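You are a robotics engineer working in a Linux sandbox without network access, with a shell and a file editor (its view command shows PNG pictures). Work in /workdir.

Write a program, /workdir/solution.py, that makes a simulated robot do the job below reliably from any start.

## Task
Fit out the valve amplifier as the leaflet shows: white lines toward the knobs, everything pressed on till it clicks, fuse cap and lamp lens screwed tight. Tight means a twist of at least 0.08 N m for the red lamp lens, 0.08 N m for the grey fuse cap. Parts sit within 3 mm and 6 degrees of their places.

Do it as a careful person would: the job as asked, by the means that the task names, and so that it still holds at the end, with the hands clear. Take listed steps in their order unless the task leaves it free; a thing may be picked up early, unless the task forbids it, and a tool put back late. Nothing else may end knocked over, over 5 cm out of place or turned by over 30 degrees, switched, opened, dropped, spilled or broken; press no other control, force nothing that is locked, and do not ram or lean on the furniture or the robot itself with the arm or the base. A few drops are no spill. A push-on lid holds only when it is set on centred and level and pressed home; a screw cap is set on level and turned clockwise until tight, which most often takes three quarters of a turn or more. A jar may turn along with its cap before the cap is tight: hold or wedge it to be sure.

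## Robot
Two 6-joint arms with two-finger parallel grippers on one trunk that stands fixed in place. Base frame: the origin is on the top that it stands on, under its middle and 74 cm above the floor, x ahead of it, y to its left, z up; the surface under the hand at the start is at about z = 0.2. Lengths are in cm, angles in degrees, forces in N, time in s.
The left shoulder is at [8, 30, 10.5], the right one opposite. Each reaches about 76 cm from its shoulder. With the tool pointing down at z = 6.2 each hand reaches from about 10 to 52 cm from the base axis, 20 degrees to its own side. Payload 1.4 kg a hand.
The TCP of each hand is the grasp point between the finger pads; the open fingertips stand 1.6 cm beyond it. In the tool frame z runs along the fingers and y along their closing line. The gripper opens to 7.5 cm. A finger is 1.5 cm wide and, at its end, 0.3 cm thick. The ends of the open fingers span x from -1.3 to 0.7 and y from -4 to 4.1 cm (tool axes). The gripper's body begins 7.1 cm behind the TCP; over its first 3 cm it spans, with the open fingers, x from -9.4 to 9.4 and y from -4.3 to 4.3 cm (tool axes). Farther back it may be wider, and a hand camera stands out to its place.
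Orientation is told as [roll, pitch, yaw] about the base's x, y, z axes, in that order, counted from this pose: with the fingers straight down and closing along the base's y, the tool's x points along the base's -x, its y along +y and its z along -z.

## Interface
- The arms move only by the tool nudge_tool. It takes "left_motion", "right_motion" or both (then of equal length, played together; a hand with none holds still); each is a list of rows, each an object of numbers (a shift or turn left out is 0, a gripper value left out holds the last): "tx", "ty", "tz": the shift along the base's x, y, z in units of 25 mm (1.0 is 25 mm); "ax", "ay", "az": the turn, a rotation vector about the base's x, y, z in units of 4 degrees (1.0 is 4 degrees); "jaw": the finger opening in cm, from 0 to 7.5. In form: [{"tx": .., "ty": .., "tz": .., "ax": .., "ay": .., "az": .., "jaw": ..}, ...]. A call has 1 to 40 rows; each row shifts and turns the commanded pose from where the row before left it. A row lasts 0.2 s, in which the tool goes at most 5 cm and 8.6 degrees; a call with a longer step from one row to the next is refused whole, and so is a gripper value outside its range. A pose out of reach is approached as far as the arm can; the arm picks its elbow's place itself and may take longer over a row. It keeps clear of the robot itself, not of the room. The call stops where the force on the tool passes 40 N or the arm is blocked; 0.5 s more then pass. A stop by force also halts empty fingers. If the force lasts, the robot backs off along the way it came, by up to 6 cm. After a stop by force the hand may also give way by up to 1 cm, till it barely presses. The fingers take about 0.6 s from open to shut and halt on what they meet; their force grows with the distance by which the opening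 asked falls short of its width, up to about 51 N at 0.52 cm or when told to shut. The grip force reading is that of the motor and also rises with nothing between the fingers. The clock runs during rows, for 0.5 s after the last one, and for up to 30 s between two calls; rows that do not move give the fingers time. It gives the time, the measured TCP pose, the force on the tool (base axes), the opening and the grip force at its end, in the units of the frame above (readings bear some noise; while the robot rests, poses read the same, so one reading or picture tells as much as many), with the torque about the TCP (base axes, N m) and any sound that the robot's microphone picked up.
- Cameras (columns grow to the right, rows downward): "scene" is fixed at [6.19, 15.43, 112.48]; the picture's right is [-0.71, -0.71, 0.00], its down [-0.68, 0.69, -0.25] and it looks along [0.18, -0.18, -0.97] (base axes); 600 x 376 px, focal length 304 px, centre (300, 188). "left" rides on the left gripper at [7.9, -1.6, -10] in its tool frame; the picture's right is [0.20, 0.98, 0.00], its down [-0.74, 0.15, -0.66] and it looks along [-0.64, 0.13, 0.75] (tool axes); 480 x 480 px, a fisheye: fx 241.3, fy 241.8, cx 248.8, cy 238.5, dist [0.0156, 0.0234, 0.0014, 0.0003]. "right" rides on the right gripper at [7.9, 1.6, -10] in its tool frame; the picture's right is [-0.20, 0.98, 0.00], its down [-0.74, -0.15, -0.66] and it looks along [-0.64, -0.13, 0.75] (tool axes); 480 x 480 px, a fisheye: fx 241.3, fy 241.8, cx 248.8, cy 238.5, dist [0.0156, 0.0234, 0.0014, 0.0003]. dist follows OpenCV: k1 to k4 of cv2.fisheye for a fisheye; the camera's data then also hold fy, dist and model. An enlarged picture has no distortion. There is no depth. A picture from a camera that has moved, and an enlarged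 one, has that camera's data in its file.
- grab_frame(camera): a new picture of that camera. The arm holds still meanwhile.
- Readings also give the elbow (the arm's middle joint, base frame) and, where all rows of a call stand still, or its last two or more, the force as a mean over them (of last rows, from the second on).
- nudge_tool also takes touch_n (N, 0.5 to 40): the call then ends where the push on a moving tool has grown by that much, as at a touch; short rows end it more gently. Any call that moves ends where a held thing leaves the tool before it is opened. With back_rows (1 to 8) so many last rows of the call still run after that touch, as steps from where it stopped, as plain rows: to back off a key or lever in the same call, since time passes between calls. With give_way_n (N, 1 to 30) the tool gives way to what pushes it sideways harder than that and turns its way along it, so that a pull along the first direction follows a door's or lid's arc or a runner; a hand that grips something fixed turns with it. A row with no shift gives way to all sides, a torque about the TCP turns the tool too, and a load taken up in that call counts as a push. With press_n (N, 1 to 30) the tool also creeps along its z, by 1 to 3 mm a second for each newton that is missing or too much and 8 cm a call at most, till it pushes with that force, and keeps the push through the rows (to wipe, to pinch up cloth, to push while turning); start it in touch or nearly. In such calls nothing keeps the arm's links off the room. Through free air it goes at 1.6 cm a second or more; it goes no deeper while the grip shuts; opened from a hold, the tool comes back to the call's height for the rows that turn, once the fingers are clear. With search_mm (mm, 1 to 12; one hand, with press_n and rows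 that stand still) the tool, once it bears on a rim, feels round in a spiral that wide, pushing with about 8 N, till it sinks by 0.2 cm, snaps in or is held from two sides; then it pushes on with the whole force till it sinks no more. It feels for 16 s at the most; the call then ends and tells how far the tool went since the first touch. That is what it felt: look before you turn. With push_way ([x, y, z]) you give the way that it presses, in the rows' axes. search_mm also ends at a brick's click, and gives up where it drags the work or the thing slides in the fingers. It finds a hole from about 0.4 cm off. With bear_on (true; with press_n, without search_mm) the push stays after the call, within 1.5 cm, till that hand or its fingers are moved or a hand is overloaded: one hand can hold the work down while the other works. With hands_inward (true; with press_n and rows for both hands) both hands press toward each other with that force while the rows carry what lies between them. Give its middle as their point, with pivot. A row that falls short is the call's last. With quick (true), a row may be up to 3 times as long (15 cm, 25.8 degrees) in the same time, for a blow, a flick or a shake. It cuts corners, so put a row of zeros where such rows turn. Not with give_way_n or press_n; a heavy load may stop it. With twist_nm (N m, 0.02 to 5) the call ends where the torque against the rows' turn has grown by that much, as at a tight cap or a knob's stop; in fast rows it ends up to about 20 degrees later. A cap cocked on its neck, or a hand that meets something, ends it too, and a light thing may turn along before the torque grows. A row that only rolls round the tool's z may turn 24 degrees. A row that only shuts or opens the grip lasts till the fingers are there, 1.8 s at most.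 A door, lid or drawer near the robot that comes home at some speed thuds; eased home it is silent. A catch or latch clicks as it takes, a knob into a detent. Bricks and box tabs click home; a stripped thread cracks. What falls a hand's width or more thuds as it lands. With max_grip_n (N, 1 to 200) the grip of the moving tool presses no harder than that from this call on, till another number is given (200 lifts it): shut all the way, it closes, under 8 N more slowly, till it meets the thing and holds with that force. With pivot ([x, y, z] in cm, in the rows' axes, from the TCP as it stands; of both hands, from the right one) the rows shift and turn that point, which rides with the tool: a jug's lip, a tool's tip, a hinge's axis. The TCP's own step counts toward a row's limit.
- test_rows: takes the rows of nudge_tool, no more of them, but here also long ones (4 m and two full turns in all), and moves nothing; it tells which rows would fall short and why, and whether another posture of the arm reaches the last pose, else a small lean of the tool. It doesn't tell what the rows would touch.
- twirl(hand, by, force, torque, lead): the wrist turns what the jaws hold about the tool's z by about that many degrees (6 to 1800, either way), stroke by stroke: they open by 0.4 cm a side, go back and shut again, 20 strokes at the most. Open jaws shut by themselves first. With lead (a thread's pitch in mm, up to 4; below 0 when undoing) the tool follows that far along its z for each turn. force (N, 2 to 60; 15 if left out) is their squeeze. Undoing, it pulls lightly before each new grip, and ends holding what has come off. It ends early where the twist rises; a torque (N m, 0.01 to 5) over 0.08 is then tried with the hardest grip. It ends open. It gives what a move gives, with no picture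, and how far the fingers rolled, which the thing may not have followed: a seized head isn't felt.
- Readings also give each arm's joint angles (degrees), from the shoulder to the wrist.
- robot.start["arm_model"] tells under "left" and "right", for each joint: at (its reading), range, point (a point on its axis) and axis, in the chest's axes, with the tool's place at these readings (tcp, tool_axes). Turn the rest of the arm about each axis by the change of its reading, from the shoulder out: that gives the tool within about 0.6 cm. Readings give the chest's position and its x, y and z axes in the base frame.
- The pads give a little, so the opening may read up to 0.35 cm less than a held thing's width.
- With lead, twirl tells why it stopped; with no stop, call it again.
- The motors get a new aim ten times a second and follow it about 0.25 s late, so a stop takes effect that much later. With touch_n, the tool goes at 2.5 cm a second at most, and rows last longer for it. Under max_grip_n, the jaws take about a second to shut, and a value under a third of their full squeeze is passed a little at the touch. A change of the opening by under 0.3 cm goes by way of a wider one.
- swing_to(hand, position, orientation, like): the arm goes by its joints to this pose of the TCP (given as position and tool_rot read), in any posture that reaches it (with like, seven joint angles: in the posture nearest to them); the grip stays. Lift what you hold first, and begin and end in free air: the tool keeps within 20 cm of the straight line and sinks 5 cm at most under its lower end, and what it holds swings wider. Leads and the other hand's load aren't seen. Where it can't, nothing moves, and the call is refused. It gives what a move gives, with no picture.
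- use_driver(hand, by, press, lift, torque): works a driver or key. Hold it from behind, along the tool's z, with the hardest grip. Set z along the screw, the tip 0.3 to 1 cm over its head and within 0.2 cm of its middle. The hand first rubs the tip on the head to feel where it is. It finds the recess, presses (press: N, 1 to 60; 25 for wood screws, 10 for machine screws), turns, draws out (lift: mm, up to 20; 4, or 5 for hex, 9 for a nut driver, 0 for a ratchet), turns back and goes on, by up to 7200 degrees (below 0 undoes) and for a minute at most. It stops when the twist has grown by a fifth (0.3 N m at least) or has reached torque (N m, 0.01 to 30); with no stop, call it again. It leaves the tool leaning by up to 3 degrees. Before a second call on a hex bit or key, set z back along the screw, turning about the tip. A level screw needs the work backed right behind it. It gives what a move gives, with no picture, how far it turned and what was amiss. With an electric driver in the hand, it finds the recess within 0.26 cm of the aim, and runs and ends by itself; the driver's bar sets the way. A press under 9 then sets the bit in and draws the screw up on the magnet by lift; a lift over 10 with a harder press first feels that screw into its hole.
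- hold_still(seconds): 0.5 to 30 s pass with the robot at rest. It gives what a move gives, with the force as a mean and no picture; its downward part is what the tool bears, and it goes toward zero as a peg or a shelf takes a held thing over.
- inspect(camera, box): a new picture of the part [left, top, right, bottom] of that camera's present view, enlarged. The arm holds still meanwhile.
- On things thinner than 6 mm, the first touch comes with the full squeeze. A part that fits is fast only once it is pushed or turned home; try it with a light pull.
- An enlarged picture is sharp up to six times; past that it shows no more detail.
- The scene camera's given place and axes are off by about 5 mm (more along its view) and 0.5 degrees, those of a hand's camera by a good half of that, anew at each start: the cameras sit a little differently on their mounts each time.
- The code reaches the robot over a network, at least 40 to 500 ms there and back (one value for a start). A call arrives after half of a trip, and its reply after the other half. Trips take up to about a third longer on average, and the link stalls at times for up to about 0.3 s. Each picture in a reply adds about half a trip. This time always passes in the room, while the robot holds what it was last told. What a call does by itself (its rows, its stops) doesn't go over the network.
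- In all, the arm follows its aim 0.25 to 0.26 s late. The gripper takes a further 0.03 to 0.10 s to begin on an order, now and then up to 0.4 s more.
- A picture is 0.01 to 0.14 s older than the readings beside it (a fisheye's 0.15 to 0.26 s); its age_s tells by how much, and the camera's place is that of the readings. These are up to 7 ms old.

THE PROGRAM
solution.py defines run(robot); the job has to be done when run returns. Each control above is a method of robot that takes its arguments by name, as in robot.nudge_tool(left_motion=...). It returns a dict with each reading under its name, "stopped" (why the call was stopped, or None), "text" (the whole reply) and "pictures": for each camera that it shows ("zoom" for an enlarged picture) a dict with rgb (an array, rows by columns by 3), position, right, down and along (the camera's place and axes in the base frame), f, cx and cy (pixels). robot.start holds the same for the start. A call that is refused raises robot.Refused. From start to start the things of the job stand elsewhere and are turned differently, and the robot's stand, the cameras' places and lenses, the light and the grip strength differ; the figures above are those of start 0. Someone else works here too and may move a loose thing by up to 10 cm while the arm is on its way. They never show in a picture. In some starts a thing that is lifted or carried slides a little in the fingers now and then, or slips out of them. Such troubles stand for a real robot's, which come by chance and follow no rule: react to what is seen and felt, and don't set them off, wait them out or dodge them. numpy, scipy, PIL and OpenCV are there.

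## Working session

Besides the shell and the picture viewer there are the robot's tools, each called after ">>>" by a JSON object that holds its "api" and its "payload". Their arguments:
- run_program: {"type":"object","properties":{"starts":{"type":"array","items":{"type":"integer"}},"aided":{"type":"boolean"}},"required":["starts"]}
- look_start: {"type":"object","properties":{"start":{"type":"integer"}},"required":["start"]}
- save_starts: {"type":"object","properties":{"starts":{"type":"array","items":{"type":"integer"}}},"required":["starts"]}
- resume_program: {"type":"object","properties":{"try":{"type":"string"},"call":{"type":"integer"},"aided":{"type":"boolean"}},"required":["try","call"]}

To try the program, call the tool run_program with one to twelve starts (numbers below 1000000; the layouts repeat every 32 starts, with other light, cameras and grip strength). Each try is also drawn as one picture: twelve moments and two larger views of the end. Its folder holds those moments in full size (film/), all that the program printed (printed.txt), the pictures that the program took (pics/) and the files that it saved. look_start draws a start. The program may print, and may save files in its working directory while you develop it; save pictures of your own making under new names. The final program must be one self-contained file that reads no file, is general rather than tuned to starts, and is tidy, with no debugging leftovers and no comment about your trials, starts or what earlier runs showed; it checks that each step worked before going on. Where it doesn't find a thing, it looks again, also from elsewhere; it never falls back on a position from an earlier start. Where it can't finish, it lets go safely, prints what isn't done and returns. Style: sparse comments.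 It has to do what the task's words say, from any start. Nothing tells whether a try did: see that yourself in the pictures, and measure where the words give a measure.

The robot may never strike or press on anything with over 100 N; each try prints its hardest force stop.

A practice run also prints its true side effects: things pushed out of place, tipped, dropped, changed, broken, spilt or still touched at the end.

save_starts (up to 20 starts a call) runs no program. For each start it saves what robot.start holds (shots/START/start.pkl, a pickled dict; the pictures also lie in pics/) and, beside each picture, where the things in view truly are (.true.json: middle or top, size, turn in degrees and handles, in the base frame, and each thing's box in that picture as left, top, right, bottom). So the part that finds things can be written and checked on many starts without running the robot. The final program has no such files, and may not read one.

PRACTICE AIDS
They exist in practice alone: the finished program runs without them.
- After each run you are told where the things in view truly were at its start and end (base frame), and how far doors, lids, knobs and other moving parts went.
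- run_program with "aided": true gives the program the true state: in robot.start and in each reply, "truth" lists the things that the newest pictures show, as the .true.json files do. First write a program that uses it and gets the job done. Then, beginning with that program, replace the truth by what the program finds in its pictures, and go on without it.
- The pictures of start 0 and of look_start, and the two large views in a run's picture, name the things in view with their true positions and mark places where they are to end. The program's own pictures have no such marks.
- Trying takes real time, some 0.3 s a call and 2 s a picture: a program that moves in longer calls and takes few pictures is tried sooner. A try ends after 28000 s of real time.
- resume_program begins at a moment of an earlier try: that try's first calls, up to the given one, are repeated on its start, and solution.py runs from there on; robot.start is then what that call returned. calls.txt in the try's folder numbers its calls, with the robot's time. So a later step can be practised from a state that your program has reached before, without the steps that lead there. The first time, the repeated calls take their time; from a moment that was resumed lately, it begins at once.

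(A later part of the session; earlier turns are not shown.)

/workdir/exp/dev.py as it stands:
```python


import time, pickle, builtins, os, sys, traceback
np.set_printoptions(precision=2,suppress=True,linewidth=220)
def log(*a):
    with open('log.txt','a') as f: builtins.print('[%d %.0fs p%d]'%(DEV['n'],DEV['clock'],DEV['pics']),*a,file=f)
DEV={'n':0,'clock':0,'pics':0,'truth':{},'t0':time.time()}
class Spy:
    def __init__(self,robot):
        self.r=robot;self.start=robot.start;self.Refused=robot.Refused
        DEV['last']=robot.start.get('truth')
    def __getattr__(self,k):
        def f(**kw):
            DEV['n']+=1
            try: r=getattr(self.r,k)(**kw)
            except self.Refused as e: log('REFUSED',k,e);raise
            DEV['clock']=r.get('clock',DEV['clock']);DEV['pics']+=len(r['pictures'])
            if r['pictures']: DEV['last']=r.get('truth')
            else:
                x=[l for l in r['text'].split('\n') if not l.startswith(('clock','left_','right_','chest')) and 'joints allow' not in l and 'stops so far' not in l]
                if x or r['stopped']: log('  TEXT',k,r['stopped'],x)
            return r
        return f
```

```bash
cd /workdir && cat mk.sh && wc -l src/*.py exp/*.py tools/*.py && cat src/kin.py src/cam.py
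```

```text
cd /workdir; cat src/kin.py src/cam.py src/bench.py src/room.py src/shape.py src/arm.py src/route.py src/parts.py src/berths.py src/find.py src/station.py src/plan.py src/scout.py src/job.py > /tmp/core.py
cat /tmp/core.py exp/shapes0.py exp/dev.py exp/dev2.py > /tmp/lib1.py
cat /tmp/lib1.py $1 > solution.py; python3 -c "import ast;ast.parse(open('solution.py').read())"
   228 src/arm.py
    83 src/bench.py
    74 src/berths.py
    93 src/cam.py
   151 src/find.py
     0 src/job.py
   118 src/kin.py
    91 src/parts.py
    78 src/plan.py
   127 src/room.py
    56 src/route.py
     0 src/scout.py
   154 src/shape.py
   176 src/station.py
    33 exp/base.py
    23 exp/dev.py
     8 exp/dev2.py
    29 exp/e1.py
    19 exp/e2.py
    30 exp/e3.py
    21 exp/e4.py
    35 exp/e5.py
    69 exp/e6.py
   128 exp/e7.py
   107 exp/e8.py
    40 exp/r10.py
    40 exp/r11.py
    56 exp/r12.py
    14 exp/r6.py
    14 exp/r7.py
    43 exp/r8.py
    15 exp/r9.py
     7 exp/shapes0.py
    42 tools/bundle.py
    25 tools/bundle0.py
    27 tools/bundle2.py
    36 tools/bundle3.py
    22 tools/col.py
    29 tools/det.py
    19 tools/det2.py
    37 tools/fitarm.py
    43 tools/fitarm2.py
    24 tools/fitarm3.py
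    19 tools/fitarm4.py
    22 tools/fitclose.py
    11 tools/fix.py
    29 tools/fix2.py
    19 tools/lay.py
    31 tools/maps.py
    14 tools/mont.py
    28 tools/pl.py
    49 tools/pnp0.py
    23 tools/sv.py
     1 tools/yc.py
  2710 total
import copy
import math
import numpy as np
import cv2
from scipy.linalg import block_diag
from scipy.optimize import least_squares
from scipy.spatial.transform import Rotation

UP = np.array([0.0, 0.0, 1.0])
TOOL_DOWN = np.diag([-1.0, 1.0, -1.0])
SIDE = {"left": 1.0, "right": -1.0}
UPPER, FORE, WRIST, ELBOW_KINK = 26.39, 25.23, 7.39, 13.78
HAND = np.array([4.40, 0.0, 16.63])
SHOULDER_X, SHOULDER_Y, SHOULDER_Z, SHOULDER_OUT = 6.0, 30.0, 10.5, 2.0


def unit(v):
    v = np.asarray(v, float)
    return v / (np.linalg.norm(v, axis=-1, keepdims=True) + 1e-12)


def rot(v):
    """Rotation matrix of a rotation vector in degrees."""
    return Rotation.from_rotvec(np.radians(v)).as_matrix()


def rotvec(R):
    return np.degrees(Rotation.from_matrix(R).as_rotvec())


def pose(R=None, p=(0, 0, 0)):
    T = np.eye(4)
    if R is not None:
        T[:3, :3] = R
    T[:3, 3] = p
    return T


def inv(T):
    return pose(T[:3, :3].T, -T[:3, :3].T @ T[:3, 3])


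def apply(T, P):
    return np.asarray(P, float) @ T[:3, :3].T + T[:3, 3]


def limits(hand):
    turn = (-173, 148) if hand == "left" else (-148, 173)
    return np.array([turn, (-88, 118), (2, 175), (-88, 88), (-88, 88), (-118, 118)], float)


def from_reading(hand, j):
    s = SIDE[hand]
    return np.array([-s * j[0], j[1], j[3], j[4], s * (j[5] - 90), s * j[6]])


def to_reading(hand, q):
    s = SIDE[hand]
    return [float(v) for v in (-s * q[0], q[1], 0, q[2], q[3], 90 + s * q[4], s * q[5])]


def spin(axis, deg):
    a = np.radians(deg)
    c, s = np.cos(a), np.sin(a)
    R = np.zeros(np.shape(a) + (3, 3))
    i, j = (axis + 1) % 3, (axis + 2) % 3
    R[..., axis, axis] = 1
    R[..., i, i] = R[..., j, j] = c
    R[..., j, i], R[..., i, j] = s, -s
    return R


def chain(hand, q):
    """Tool pose and the shoulder, elbow, wrist and hand joints for joint angles (..., 6)."""
    q = np.asarray(q, float)
    A = spin(2, q[..., 0])
    shoulder = np.array([SHOULDER_X, SIDE[hand] * SHOULDER_Y, SHOULDER_Z]) + SHOULDER_OUT * A[..., 0]
    elbow = shoulder + UPPER * (A @ spin(1, q[..., 1]))[..., 2]
    wrist = elbow + FORE * (A @ spin(1, q[..., 1] + q[..., 2] - ELBOW_KINK))[..., 2]
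    B = A @ spin(1, q[..., 1] + q[..., 2] + q[..., 3] - 180)
    knuckle = wrist - WRIST * B[..., 2]
    R = B @ spin(0, q[..., 4]) @ spin(2, q[..., 5]) @ TOOL_DOWN
    T = np.zeros(q.shape[:-1] + (4, 4))
    T[..., :3, :3], T[..., :3, 3], T[..., 3, 3] = R, knuckle + R @ HAND, 1
    return T, np.stack([shoulder, elbow, wrist, knuckle], -2)


def fk(hand, q):
    return chain(hand, q)[0]


def ik(hand, T):
    """Joint angles for tool poses (..., 4, 4) and the margin to the nearest joint limit."""
    R, p = T[..., :3, :3], T[..., :3, 3]
    k = p - R @ HAND - np.array([SHOULDER_X, SIDE[hand] * SHOULDER_Y, SHOULDER_Z])
    a = np.degrees(np.arctan2(k[..., 1], k[..., 0]))
    M = spin(2, -a) @ R @ TOOL_DOWN
    side = np.degrees(np.arcsin(np.clip(-M[..., 1, 2], -1, 1)))
    pitch = np.arctan2(M[..., 0, 2], M[..., 2, 2])
    roll = np.degrees(np.arctan2(M[..., 1, 0], M[..., 1, 1]))
    r = np.hypot(k[..., 0], k[..., 1]) - SHOULDER_OUT + WRIST * np.sin(pitch)
    z = k[..., 2] + WRIST * np.cos(pitch)
    c = (r * r + z * z - UPPER ** 2 - FORE ** 2) / (2 * UPPER * FORE)
    bend = np.arccos(np.clip(c, -1, 1))
    q1 = np.degrees(np.arctan2(r, z) - np.arctan2(FORE * np.sin(bend), UPPER + FORE * np.cos(bend)))
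    q2 = np.degrees(bend) + ELBOW_KINK
    q = np.stack([a, q1, q2, np.degrees(pitch) + 180 - q1 - q2, side, roll], -1)
    lim = limits(hand)
    margin = np.minimum(q - lim[:, 0], lim[:, 1] - q).min(-1)
    margin = np.minimum(margin, np.where(c < 1, np.degrees(bend) - 15, -15 - 100 * (c - 1)))
    return q, margin


def jacobian(hand, q, point=(0, 0, 0)):
    """Shift (cm) of a tool point and turn (degrees) per degree of each joint."""
    T = fk(hand, q + np.r_[np.eye(6), -np.eye(6)] * 0.05)
    p = T[:, :3, :3] @ np.asarray(point, float) + T[:, :3, 3]
    return np.r_[(p[:6] - p[6:]).T, rotvec(T[:6, :3, :3] @ T[6:, :3, :3].transpose(0, 2, 1)).T] * 10


class View:
    """A picture with its lens and the pose of its camera."""

    def __init__(self, pic, T=None):
        self.rgb = pic["rgb"]
        self.f = np.array([pic["f"], pic.get("fy", pic["f"])], float)
        self.c = np.array([pic["cx"], pic["cy"]], float) - 0.5
        self.dist = np.array(pic["dist"], float) if pic.get("model") == "fisheye" else None
        u, _, vt = np.linalg.svd(np.c_[pic["right"], pic["down"], pic["along"]])
        self.told = pose(u @ vt, pic["position"])
        self.T = self.told if T is None else T
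        self.screens, self.doubt = [], 0.3

    @property
    def eye(self):
        return self.T[:3, 3]

    def bend(self, th):
        return th * (1 + np.polyval(np.r_[self.dist[::-1], 0], th * th))

    def project(self, P, T=None):
        T = (self.T if T is None else T).astype(P.dtype)
        p = (P - T[:3, 3]) @ T[:3, :3]
        if self.dist is None:
            return self.c.astype(P.dtype) + p[..., :2] * (float(self.f[0]) / np.maximum(p[..., 2:], 1e-3))
        r = np.hypot(p[..., :1], p[..., 1:2]) + 1e-9
        return self.c + self.f * p[..., :2] * self.bend(np.arctan2(r, p[..., 2:])) / r

    def ray(self, uv):
        m = (np.asarray(uv, float) - self.c) / self.f
        if self.dist is None:
            d = unit(np.concatenate([m, np.ones_like(m[..., :1])], -1))
        else:
            r = np.linalg.norm(m, axis=-1, keepdims=True) + 1e-9
            grid = np.linspace(0, 1.7, 400)
            th = np.interp(r, self.bend(grid), grid)
            d = np.concatenate([m / r * np.sin(th), np.cos(th)], -1)
        return d @ self.T[:3, :3].T

    def on_plane(self, uv, z):
        d = self.ray(uv)
        return self.eye + d * (z - self.eye[2]) / d[..., 2:]

    def inside(self, uv, edge=1):
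        h, w = self.rgb.shape[:2]
        ok = (uv[..., 0] >= edge) & (uv[..., 0] <= w - 1 - edge) & (uv[..., 1] >= edge) & (uv[..., 1] <= h - 1 - edge)
        if self.dist is not None:
            ok &= np.linalg.norm((uv - self.c) / self.f, axis=-1) < 1.08
        return ok

    def read(self, uv, image=None):
        image = self.rgb if image is None else image
        flat = np.clip(uv, -1e4, 1e4).reshape(-1, 2).astype(np.float32)
        n = len(flat)
        grid = np.resize(flat, (max(1, -(-n // 512)), 512, 2))
        out = cv2.remap(image, grid, None, cv2.INTER_LINEAR, borderMode=cv2.BORDER_REPLICATE)
        return out.reshape((-1,) + image.shape[2:])[:n].reshape(uv.shape[:-1] + image.shape[2:])

    def scale(self, place):
        """Pixels to a centimetre at a place."""
        far = np.linalg.norm(place - self.eye, axis=-1)
        return self.f[0] / (far if self.dist is not None else np.maximum((place - self.eye) @ self.T[:3, 2], 0.6 * far))

    def patch(self, place, half, scale):
        """A small picture about a place, as if the camera had been turned to it."""
        view, size = copy.copy(self), round(half * scale)
        view.T, view.dist = pose(frame(place - self.eye), self.eye), None
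        view.f, view.c = np.full(2, scale * np.linalg.norm(place - self.eye)), np.full(2, float(size))
        pixels = np.stack(np.meshgrid(*[np.arange(2.0 * size + 1)] * 2), -1)
        view.rgb = self.tones(self.project(self.eye + view.ray(pixels)), 0.4 * self.scale(place) / scale) - 12
        return view

    def tones(self, uv, blur):
        """Colours at pixels, blurred by so many pixels and with their black lifted."""
        blur, size = max(blur, 0.7), np.array(self.rgb.shape[1::-1])
        low = np.clip(uv.reshape(-1, 2).min(0) - 3 * blur - 1, 0, size - 2).astype(int)
        high = np.clip(uv.reshape(-1, 2).max(0) + 3 * blur + 3, low + 2, size).astype(int)
        patch = self.rgb[low[1]:high[1], low[0]:high[0]].astype(np.float32)
        return self.read(uv - low, cv2.GaussianBlur(patch, (0, 0), blur)) + 12

    def sees(self, P):
        """Which points lie in the picture with none of the known solids before them."""
        flat = P.reshape(-1, 3)
        ok = self.inside(self.project(flat), 3)
        ok[ok] = in_sight(flat[ok], self.eye, self.screens)
        return ok.reshape(P.shape[:-1])


def nudged(T, x):
    """T shifted by x[:3] (cm) and turned about its own origin by x[3:] (degrees), in world axes."""
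    return pose(rot(x[3:6]) @ T[:3, :3], T[:3, 3] + x[:3])
```

```bash
cd /workdir && cat src/bench.py src/room.py src/shape.py
```

```text
# All places are told in the bench frame: on the table under the middle of the chassis, knobs toward -x.
MAT, DECK, SOCKET_TOP, RACK_TOP = 0.2, 6.25, 7.75, 2.0
SOCKETS = np.array([(x, y, SOCKET_TOP) for x, y in
                    ((0.8, 12.6), (0.8, 6.6), (0.8, 0.2), (0.8, -6.4), (0.8, -12.6), (7.8, 3.0), (7.8, -3.0))])
FRONT = np.array([(-6.8, y, DECK) for y in (11.8, 5.65, 0.0, -6.2, -12.2)])


def lattice(centre, half, step):
    """A level grid of points; rows run along x, columns along y."""
    gx, gy = (np.arange(-round(h / step), round(h / step) + 1) * step for h in np.broadcast_to(half, 2))
    return np.stack(np.meshgrid(gx, gy, [0.0], indexing="ij"), -1)[:, :, 0] + centre


def peak(score):
    """Offset of a map's highest point from the map's middle, in cells, and its height."""
    at = np.array(np.unravel_index(score.argmax(), score.shape))
    fine = np.zeros(2)
    if (at > 0).all() and (at < np.array(score.shape) - 1).all():
        for k, line in enumerate((score[at[0] - 1:at[0] + 2, at[1]], score[at[0], at[1] - 1:at[1] + 2])):
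            fine[k] = 0.5 * (line[0] - line[2]) / (line[0] - 2 * line[1] + line[2] - 1e-9)
    return at + fine - (np.array(score.shape) - 1) / 2, float(score.max())


def draw_socket():
    x, y, _ = np.moveaxis(lattice(0, 2.2, 0.02), -1, 0)
    r = np.hypot(x, y)
    face = np.where(r < 1.6, 1.0, 0.55)
    for a in np.radians(22.5 + 45 * np.arange(8)):
        face[np.hypot(x - 0.875 * np.cos(a), y - 0.875 * np.sin(a)) < 0.16] = 0.25
    face[(r < 0.43) | ((x < 0) & (x > -0.68) & (abs(y) < 0.16))] = 0.28
    face[(x < -1.12) & (x > -1.48) & (abs(y) < 0.1)] = 0.3
    return face.astype(np.float32)


SOCKET_FACE = draw_socket()


def match_socket(view, place, reach, step, half):
    """Pixel of the empty socket nearest to a place, and how well it matches."""
    blur = max(0.6 * step, 0.9 * np.linalg.norm(place - view.eye) / view.f[0])
    cells = (lattice(0, half, step) / 0.02 + 110).astype(np.float32)
    face = cv2.remap(cv2.GaussianBlur(SOCKET_FACE, (0, 0), blur / 0.02), cells[..., 1], cells[..., 0], cv2.INTER_LINEAR)
    seen = view.read(view.project(lattice(place, round(half / step) * step + reach, step)))[..., 1].astype(np.float32)
    off, score = peak(cv2.matchTemplate(seen, face, cv2.TM_CCOEFF_NORMED))
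    uv = view.project(place + np.r_[off * step, 0])
    return uv, score * view.inside(uv, 1.2 * view.f[0] / np.linalg.norm(place - view.eye))


def sight_sockets(view, places, reach, doubt):
    """Corrects the view's pose by the empty sockets; gives those found and their pixels."""
    first = view.T
    for reach, step, half, least in ((reach, 0.1, 2.0, 0.6), (0.8, 0.1, 1.8, 0.7), (0.25, 0.05, 1.15, 0.8)):
        uv, score = map(np.array, zip(*(match_socket(view, p, reach, step, half) for p in places)))
        ok = score > least
        if ok.sum() < 4:
            view.T = first
            return None
        pixel = step * view.f[0] / np.linalg.norm(places.mean(0) - view.eye) * min(1.0, reach / 2)
        fit = least_squares(lambda x: np.r_[(view.project(places[ok], nudged(first, x)) - uv[ok]).ravel() / pixel,
                                            x / np.repeat(doubt, 3)], np.zeros(6), loss="soft_l1")
        view.T = nudged(first, fit.x)
    ok[ok] = np.abs(fit.fun[:-6]).reshape(-1, 2).max(1) < 10
    return (places[ok], uv[ok]) if ok.sum() >= 4 else None


def guess_chassis(view):
    """Likely chassis poses in the frame of the view's pose, best first, from the pattern of pale sockets."""
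    step, middle = 0.3, view.on_plane(view.c, SOCKET_TOP)
    grid = lattice(middle, 66, step)
    uv = view.project(grid)
    grey = np.log(view.read(uv)[..., :2].mean(-1) + 10).astype(np.float32)
    r = np.linalg.norm(lattice(0, 2.7, step), axis=-1)
    disc, ring = r < 1.5, (r > 2.0) & (r < 2.7)
    spot = np.clip(cv2.filter2D(grey, -1, disc / disc.sum() - ring / ring.sum()), -0.1, 0.2) * view.inside(uv)
    found = []
    for turn in range(-60, 61, 3):
        shifts = np.round(SOCKETS @ spin(2, turn).T / step).astype(int)
        total = sum(np.roll(spot, -s[:2], (0, 1)) for s in shifts)
        off, score = peak(cv2.GaussianBlur(total, (0, 0), 1))
        found.append((score, pose(spin(2, turn), np.r_[middle[:2] + off * step, 0])))
    return [T for _, T in sorted(found, key=lambda f: -f[0])]


def behind(p, d, low, high, radius):
    """Whether the stretches from p to p + d (3, ...) pass through a cylinder about the z axis."""
    dz = np.where(np.abs(d[2]) < 1e-6, 1e-6, d[2])
    a, b = (low - p[2]) / dz, (high - p[2]) / dz
    first, last = np.maximum(np.minimum(a, b), 0), np.minimum(np.maximum(a, b), 1)
    t = np.clip(-(p[0] * d[0] + p[1] * d[1]) / (d[0] ** 2 + d[1] ** 2 + 1e-9), first, last)
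    return (first < last) & ((p[0] + t * d[0]) ** 2 + (p[1] + t * d[1]) ** 2 < radius ** 2)


class Solid:
    """A box, or with one radius a cylinder about its z axis."""

    def __init__(self, T, half):
        self.T, self.half = T.astype(np.float32), np.array(half, np.float32)
        reach = np.abs(T[:3, :3]) @ self.half[[0, -2, -1]]
        self.low, self.high = T[:3, 3] - reach, T[:3, 3] + reach

    def distance(self, P):
        p = np.abs((P - self.T[:3, 3]) @ self.T[:3, :3]).T
        d = (p if len(self.half) == 3 else np.stack([np.hypot(p[0], p[1]), p[2]])) - self.half[:, None]
        return np.sqrt((np.maximum(d, 0) ** 2).sum(0)) + np.minimum(d.max(0), 0)

    def hides(self, P, eye):
        p = ((P - self.T[:3, 3]) @ self.T[:3, :3]).T
        d = ((eye - self.T[:3, 3]) @ self.T[:3, :3])[:, None] - p
        if len(self.half) == 2:
            return behind(p, d, -self.half[1], self.half[1], self.half[0])
        a, b = ((side * self.half[:, None] - p) / (d + 1e-9) for side in (-1, 1))
        return np.maximum(np.minimum(a, b).max(0), 0) < np.minimum(np.maximum(a, b).min(0), 1)


def in_sight(P, eye, solids):
    ok = np.ones(len(P), bool)
    if len(P):
        low, high = np.minimum(P.min(0), eye), np.maximum(P.max(0), eye)
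        for solid in solids:
            if (solid.low < high).all() and (solid.high > low).all():
                ok &= ~solid.hides(P, eye)
    return ok


def box(low, high, T=np.eye(4)):
    low, high = np.array(low, float), np.array(high, float)
    return Solid(T @ pose(p=(low + high) / 2), (high - low) / 2)


def frame(z, x=(1.0, 0.0, 0.0)):
    """Rotation with the given z axis, its x axis as near to x as can be."""
    z = unit(z)
    y = np.cross(z, x)
    y = unit(y if np.linalg.norm(y) > 1e-3 else np.cross(z, (0.3, 1.0, 0.2)))
    return np.c_[np.cross(y, z), y, z]


def rod(a, b, radius):
    a, b = np.array(a, float), np.array(b, float)
    return Solid(pose(frame(b - a), (a + b) / 2), (radius, np.linalg.norm(b - a) / 2))


def clearance(P, radii, solids, most=6.0):
    """Least distance of each set of balls (N, S, 3) from the solids."""
    P = P.astype(np.float32)
    room = np.full(len(P), most)
    low, high = (P - radii[:, None]).min(1), (P + radii[:, None]).max(1)
    for solid in solids:
        gap = np.maximum(solid.low - high, low - solid.high).max(1)
        near = np.flatnonzero((gap < room) & (room > -1))
        if len(near):
            d = solid.distance(P[near].reshape(-1, 3)).reshape(len(near), -1) - radii
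            room[near] = np.minimum(room[near], d.min(1))
    return room


FINGER = np.array([(x, r, z, r) for z, r, xs in (
    (1.4, 0.2, (-0.8, -0.2, 0.4)), (0.7, 0.27, (-1.35, -0.5, 0.35)), (0.0, 0.35, (-2.0, -0.9, 0.25)),
    (-1.0, 0.55, (-2.7, -1.3, 0.1)), (-2.2, 0.8, (-3.5, -1.8, -0.1)), (-3.8, 1.25, (-5.0, -2.8, -0.6)),
    (-5.6, 1.5, (-8.3, -6.0, -3.4, -0.8))) for x in xs])
PALM = np.array([(x, y, -7.6, 1.7) for x in (-8.2, -5.6, -3.1, -0.5) for y in (-3.1, 0.0, 3.1)]
                + [(-4.4, 0, -11, 3.5), (-4.4, 0, -14, 3.5), (-4.4, 0, -17, 4.6), (-8.5, 0, -10, 1.9)])
BOOM = np.array([(8.5, 1.7, -10.9, 2.1), (5.8, 1.3, -10.8, 1.1), (3.4, 1.0, -10.6, 1.1), (1.0, 0.6, -10.4, 1.1)])


def hand_balls(hand, jaw):
    """Balls (x, y, z, radius) that fill the gripper and its camera, in the tool frame."""
    finger = FINGER + (0, jaw / 2, 0, 0)
    return np.r_[finger, finger * (1, -1, 1, 1), PALM, BOOM * (1, -SIDE[hand], 1, 1)]


def link_balls(joints):
    """Balls along the upper arm and forearm, from the joints that chain() gives."""
    shares = np.array([(0.35, 0.65, 0, 0), (0, 1, 0, 0), (0, 0.75, 0.25, 0), (0, 0.5, 0.5, 0), (0, 0.25, 0.75, 0),
                       (0, 0, 1, 0), (0, 0, 0.5, 0.5)])
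    return shares @ joints, np.array([4.5, 7.0, 6.5, 5.5, 5.0, 5.0, 6.0])


def chassis_solids():
    """The chassis, its two transformers and the rack beside it."""
    solids = [box((-11.5, -16, 0), (11.5, 16, DECK)), box((-12.7, 20, 0), (12.7, 32.4, RACK_TOP))]
    for s in (1, -1):
        solids += [box((5.5, 11 * s - 4.2, DECK), (10.5, 11 * s + 4.2, 13.2)), box((4.2, 11 * s - 3.3, DECK), (11.6, 11 * s + 3.3, 12.3))]
    return solids


def stud_solids():
    """The sockets, shafts, lamp and fuse holder."""
    return ([rod(p - 1.5 * UP, p, 1.65) for p in SOCKETS]
            + [rod(p, p + high * UP, r) for p, high, r in zip(FRONT, (1.5, 1.5, 1.5, 1.45, 2.2), (0.3, 0.3, 0.3, 0.75, 0.75))])


def leaflet_solids(front, left, right):
    slope = spin(1, 34.5)
    middle = np.array([front + 1.3, (left + right) / 2, 7.0]) + slope @ (3.0, 0, 16.5)
    return [box((front, right, 0), (front + 21, left, 7.0)), Solid(pose(slope, middle), (3.2, (left - right) / 2 - 1.2, 17.5))]


def bench_solids(base):
    """The leaflet, the neighbouring workplaces and the robot's own stand."""
    solids = leaflet_solids(15.8, 22.8, -22.8) + leaflet_solids(15.5, 88, 44.6) + leaflet_solids(2.5, -53.5, -90)
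    solids += [box((-12.5, 38.6, 0), (6.5, 57, 1.6)), box((9, 40.5, 0), (13, 56, 3.0)), box((-12, 57, 0), (11, 76, 5.6)),
               box((-30, -95, 0), (2, -60, 9))]
    for s in (1, -1):
        solids += [box((2.4, 30 * s - 10.1, 0), (9.6, 30 * s + 10.1, 1.0), base),
                   rod(apply(base, (6, 30 * s, 0)), apply(base, (6, 30 * s, 7)), 4.6),
                   rod(apply(base, (6, 30 * s, 7)), apply(base, (6, 30 * s, 14.5)), 6.2)]
    return solids + [rod(apply(base, (0, 0, 0)), apply(base, (0, 0, 3)), 5.3), box((-25, -3, 0), (3, 3, 60), base)]


class Shape:
    """A round thing as a camera sees it; s runs along its axis.

    rings are (s, radius, weight), flanks (weight, s, radius, s, radius, ...), opaque stretches (s, s, radius)."""

    def __init__(self, rings, flanks, opaque):
        self.rings, self.flanks, self.opaque = rings, flanks, opaque
        self.tables = {}

    def table(self, spacing):
        if spacing not in self.tables:
            rows = []
            for s, r, weight in self.rings:
                count = max(6, round(2 * math.pi * r / spacing))
                rows += [(s, r, 2 * math.pi * (k + 0.5) / count, 0, 0, weight) for k in range(count)]
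            for weight, *line in self.flanks:
                s, r = np.array(line, float).reshape(-1, 2).T
                run = np.r_[0, np.cumsum(np.hypot(np.diff(s), np.diff(r)))]
                count = max(1, round(run[-1] / spacing))
                for at in (np.arange(count) + 0.5) / count * run[-1]:
                    slope = (np.diff(r) / np.diff(s))[np.searchsorted(run, at) - 1]
                    rows += [(np.interp(at, run, s), np.interp(at, run, r), 0, slope, side, weight) for side in (1, -1)]
            self.tables[spacing] = np.array(rows, np.float32).T
        return self.tables[spacing]

    def hidden(self, p, d):
        return np.any([behind(p, d, a + 0.03, b - 0.03, r - 0.04) for a, b, r in self.opaque], 0)

    def outline(self, foot, axis, eye, spacing):
        """For N poses: points on the visible edges, the directions across these edges, and weights."""
        s, r, angle, slope, side, weight = self.table(spacing)
        R, out, high = facing(foot, axis, eye)
        graze = (r + slope * (high - s)) / out
        cos = np.where(side == 0, np.cos(angle), np.clip(graze, -1, 1))
        sin = np.where(side == 0, np.sin(angle), side * np.sqrt(1 - cos * cos))
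        p = np.stack([r * cos, r * sin, s + 0 * cos])
        d = np.stack([out - p[0], -p[1], high - p[2]])
        across = np.stack([cos, sin, np.where(side == 0, -(cos * d[0] + sin * d[1]) / (d[2] + 1e-6), -slope)], -1)
        weight = weight * ((side == 0) | (np.abs(graze) < 1)) * ~self.hidden(p, d)
        return foot[:, None] + np.moveaxis(p, 0, -1) @ R, unit(across) @ R, weight


class Cluster:
    """Several shapes that stand at fixed offsets from one foot."""

    def __init__(self, members):
        self.members = members

    def outline(self, foot, axis, eye, spacing):
        outlines = [shape.outline(foot + offset, axis, eye, spacing) for shape, offset in self.members]
        return [np.concatenate(each, 1) for each in zip(*outlines)]


def near(T, shift, turn):
    """What is known of a pose that lies within about so many cm and degrees of T."""
    doubt = np.r_[np.broadcast_to(shift, 3), np.broadcast_to(turn, 3)]
    return lambda X: difference(T, X) / doubt


def facing(foot, axis, eye):
    """Axes (as rows) of round things with x toward the eye, and the eye's distance from and along each axis."""
    high = ((eye - foot) * axis).sum(-1, keepdims=True)
    x = eye - foot - high * axis + 1e-6
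    out = np.linalg.norm(x, axis=-1, keepdims=True)
    return np.stack([x / out, np.cross(axis, x / out), axis], 1), out, high


def edge_profiles(view, P, across, step, span):
    """The change of colour at each of 2 * span + 1 steps across an outline."""
    uv = view.project(P)
    ahead = view.project(P + across * step) - uv
    aside = view.project(P + np.cross(across, unit(view.eye - P)) * step) - uv
    pixels = step * view.scale(P.mean(0))
    grid = (uv[:, None, None] + ahead[:, None, None] * np.arange(-span - 1, span + 2)[:, None, None]
            + aside[:, None, None] * np.array([-1, 0, 1])[:, None] * max(1.5, 2 / pixels))
    tone = view.tones(grid, 0.7 * pixels).mean(2)
    return np.linalg.norm((tone[:, 2:] - tone[:, :-2]) / tone.mean(1, keepdims=True), axis=-1) / min(1.0, pixels)


def align(shape, views, T, known, reaches, spacing=0.2):
    """Moves a shape's pose onto the edges in the views; known(T) is what else is known, as weighted misfits.

    Each view may be off by its doubt. Returns the pose, the share of the outline that lies on edges,
    and how far the shape appears shifted in each view."""
    rng = np.random.default_rng(0)
    span, size, share = 10, 6 + 3 * len(views), 0.0
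    doubt = np.repeat([view.doubt for view in views], 3)
    shifts = np.zeros(size - 6)
    for reach in reaches:
        J, rises, weights = [], [], []
        for k, view in enumerate(views):
            P, across, weight = (a[0] for a in shape.outline(T[None, :3, 3], T[None, :3, 2], view.eye, spacing))
            ok = (weight > 0) & view.sees(P)
            if ok.sum() > 5:
                P, across = P[ok], across[ok]
                step = max(reach / span, 0.4 / view.scale(P.mean(0)))
                rises.append(edge_profiles(view, P + shifts[3 * k:3 * k + 3], across, step, span))
                J.append(np.c_[across, np.radians(np.cross(P - T[:3, 3], across)), np.kron(np.eye(len(views))[k], across)] / step)
                weights.append(weight[ok])
        if not J:
            return T, 0.0, shifts.reshape(-1, 3)
        J, rise, weight = np.concatenate(J), np.concatenate(rises), np.concatenate(weights)
        before, mid, after, rows = rise[:, :-2], rise[:, 1:-1], rise[:, 2:], np.arange(len(J))
        crest = (mid >= before) & (mid > after)
        at = np.arange(1 - span, span) + crest * 0.5 * (before - after) / (before - 2 * mid + after - 1e-9)
        strength = crest * mid / (0.5 * mid + 0.5 * mid.max(1, keepdims=True) + 0.04)
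        miss = known(T)
        K = np.stack([known(nudged(T, d)) - miss for d in np.eye(6) * 0.01], 1) / 0.01
        K, miss = block_diag(K, np.diag(1 / doubt)), np.r_[miss, shifts / doubt]
        damping = (J.T @ J / len(J) + np.eye(size) * 0.1) / span ** 2
        spread = np.linalg.inv(K.T @ K + 8 * damping)
        x = -spread @ K.T @ miss
        if reach > 0.15:
            grid = np.arange(-span, span + 0.1, 0.5)
            gain = (strength[:, :, None] * np.exp(-0.5 * ((at[:, :, None] - grid) / 1.4) ** 2)).max(1)
            gain[:, [0, -1]] = 0
            for _ in range(6):
                tries = x + rng.normal(size=(250, size)) @ np.linalg.cholesky(spread).T
                tries[0] = x
                cell = np.clip(np.rint((tries @ J.T + span) * 2), 0, len(grid) - 1).astype(int)
                score = gain[rows, cell] @ weight - 0.5 * ((tries @ K.T + miss) ** 2).sum(1)
                best = tries[np.argsort(-score)[:20]]
                x, spread = best[:8].mean(0), 0.4 * spread + 0.6 * np.cov(best.T)
        for width in (2.5, 2.0, 1.5, 1.2, 1.2):
            pull = strength * np.exp(-0.5 * ((at - (J @ x)[:, None]) / width) ** 2)
            aim, trust = at[rows, pull.argmax(1)], pull.max(1) * weight
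            x = np.linalg.solve(0.3 * (J.T * trust) @ J + K.T @ K + damping, 0.3 * (J.T * trust) @ aim - K.T @ miss)
        T, shifts, share = nudged(T, x), shifts + x[6:], trust.sum() / weight.sum()
    return T, share, shifts.reshape(-1, 3)


def white_line(kind, views, T):
    """The turn about its axis that brings a pose's x onto the part's white line, or None."""
    low, high, radius = kind.line
    angle, s = np.meshgrid(np.radians(np.arange(360)), np.linspace(low, high, 24), indexing="ij")
    p = np.stack([radius * np.cos(angle), radius * np.sin(angle), s])
    P, half = apply(T, np.moveaxis(p, 0, -1)), round(math.degrees(0.18 / radius))
    best, turn = 0.0, None
    for view in views:
        d = apply(inv(T), view.eye)[:, None, None] - p
        square = (d[0] * p[0] + d[1] * p[1]) / np.hypot(d[0], d[1]) / radius
        seen = (square > 0.25) & ~kind.shape.hidden(p, d) & view.sees(P)
        tone = np.log(view.tones(view.project(P), 0.7).min(-1))
        rise = (np.roll(tone, -4, 0) - np.roll(tone, 4, 0)) * (np.roll(seen, -4, 0) & np.roll(seen, 4, 0))
        rise = rise.sum(1) / np.maximum((rise != 0).sum(1), 5)
        score = np.sqrt(np.maximum(np.roll(rise, half), 0) * np.maximum(-np.roll(rise, -half), 0))
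        top = score.argmax()
        if score[top] > 0.4 and score[top] * square[top, 0] > best:
            around = np.arange(-5, 6)
            pull = np.maximum(score[(top + around) % 360] - 0.6 * score[top], 0)
            best, turn = score[top] * square[top, 0], (top + pull @ around / pull.sum() + 180) % 360 - 180
    return turn
```

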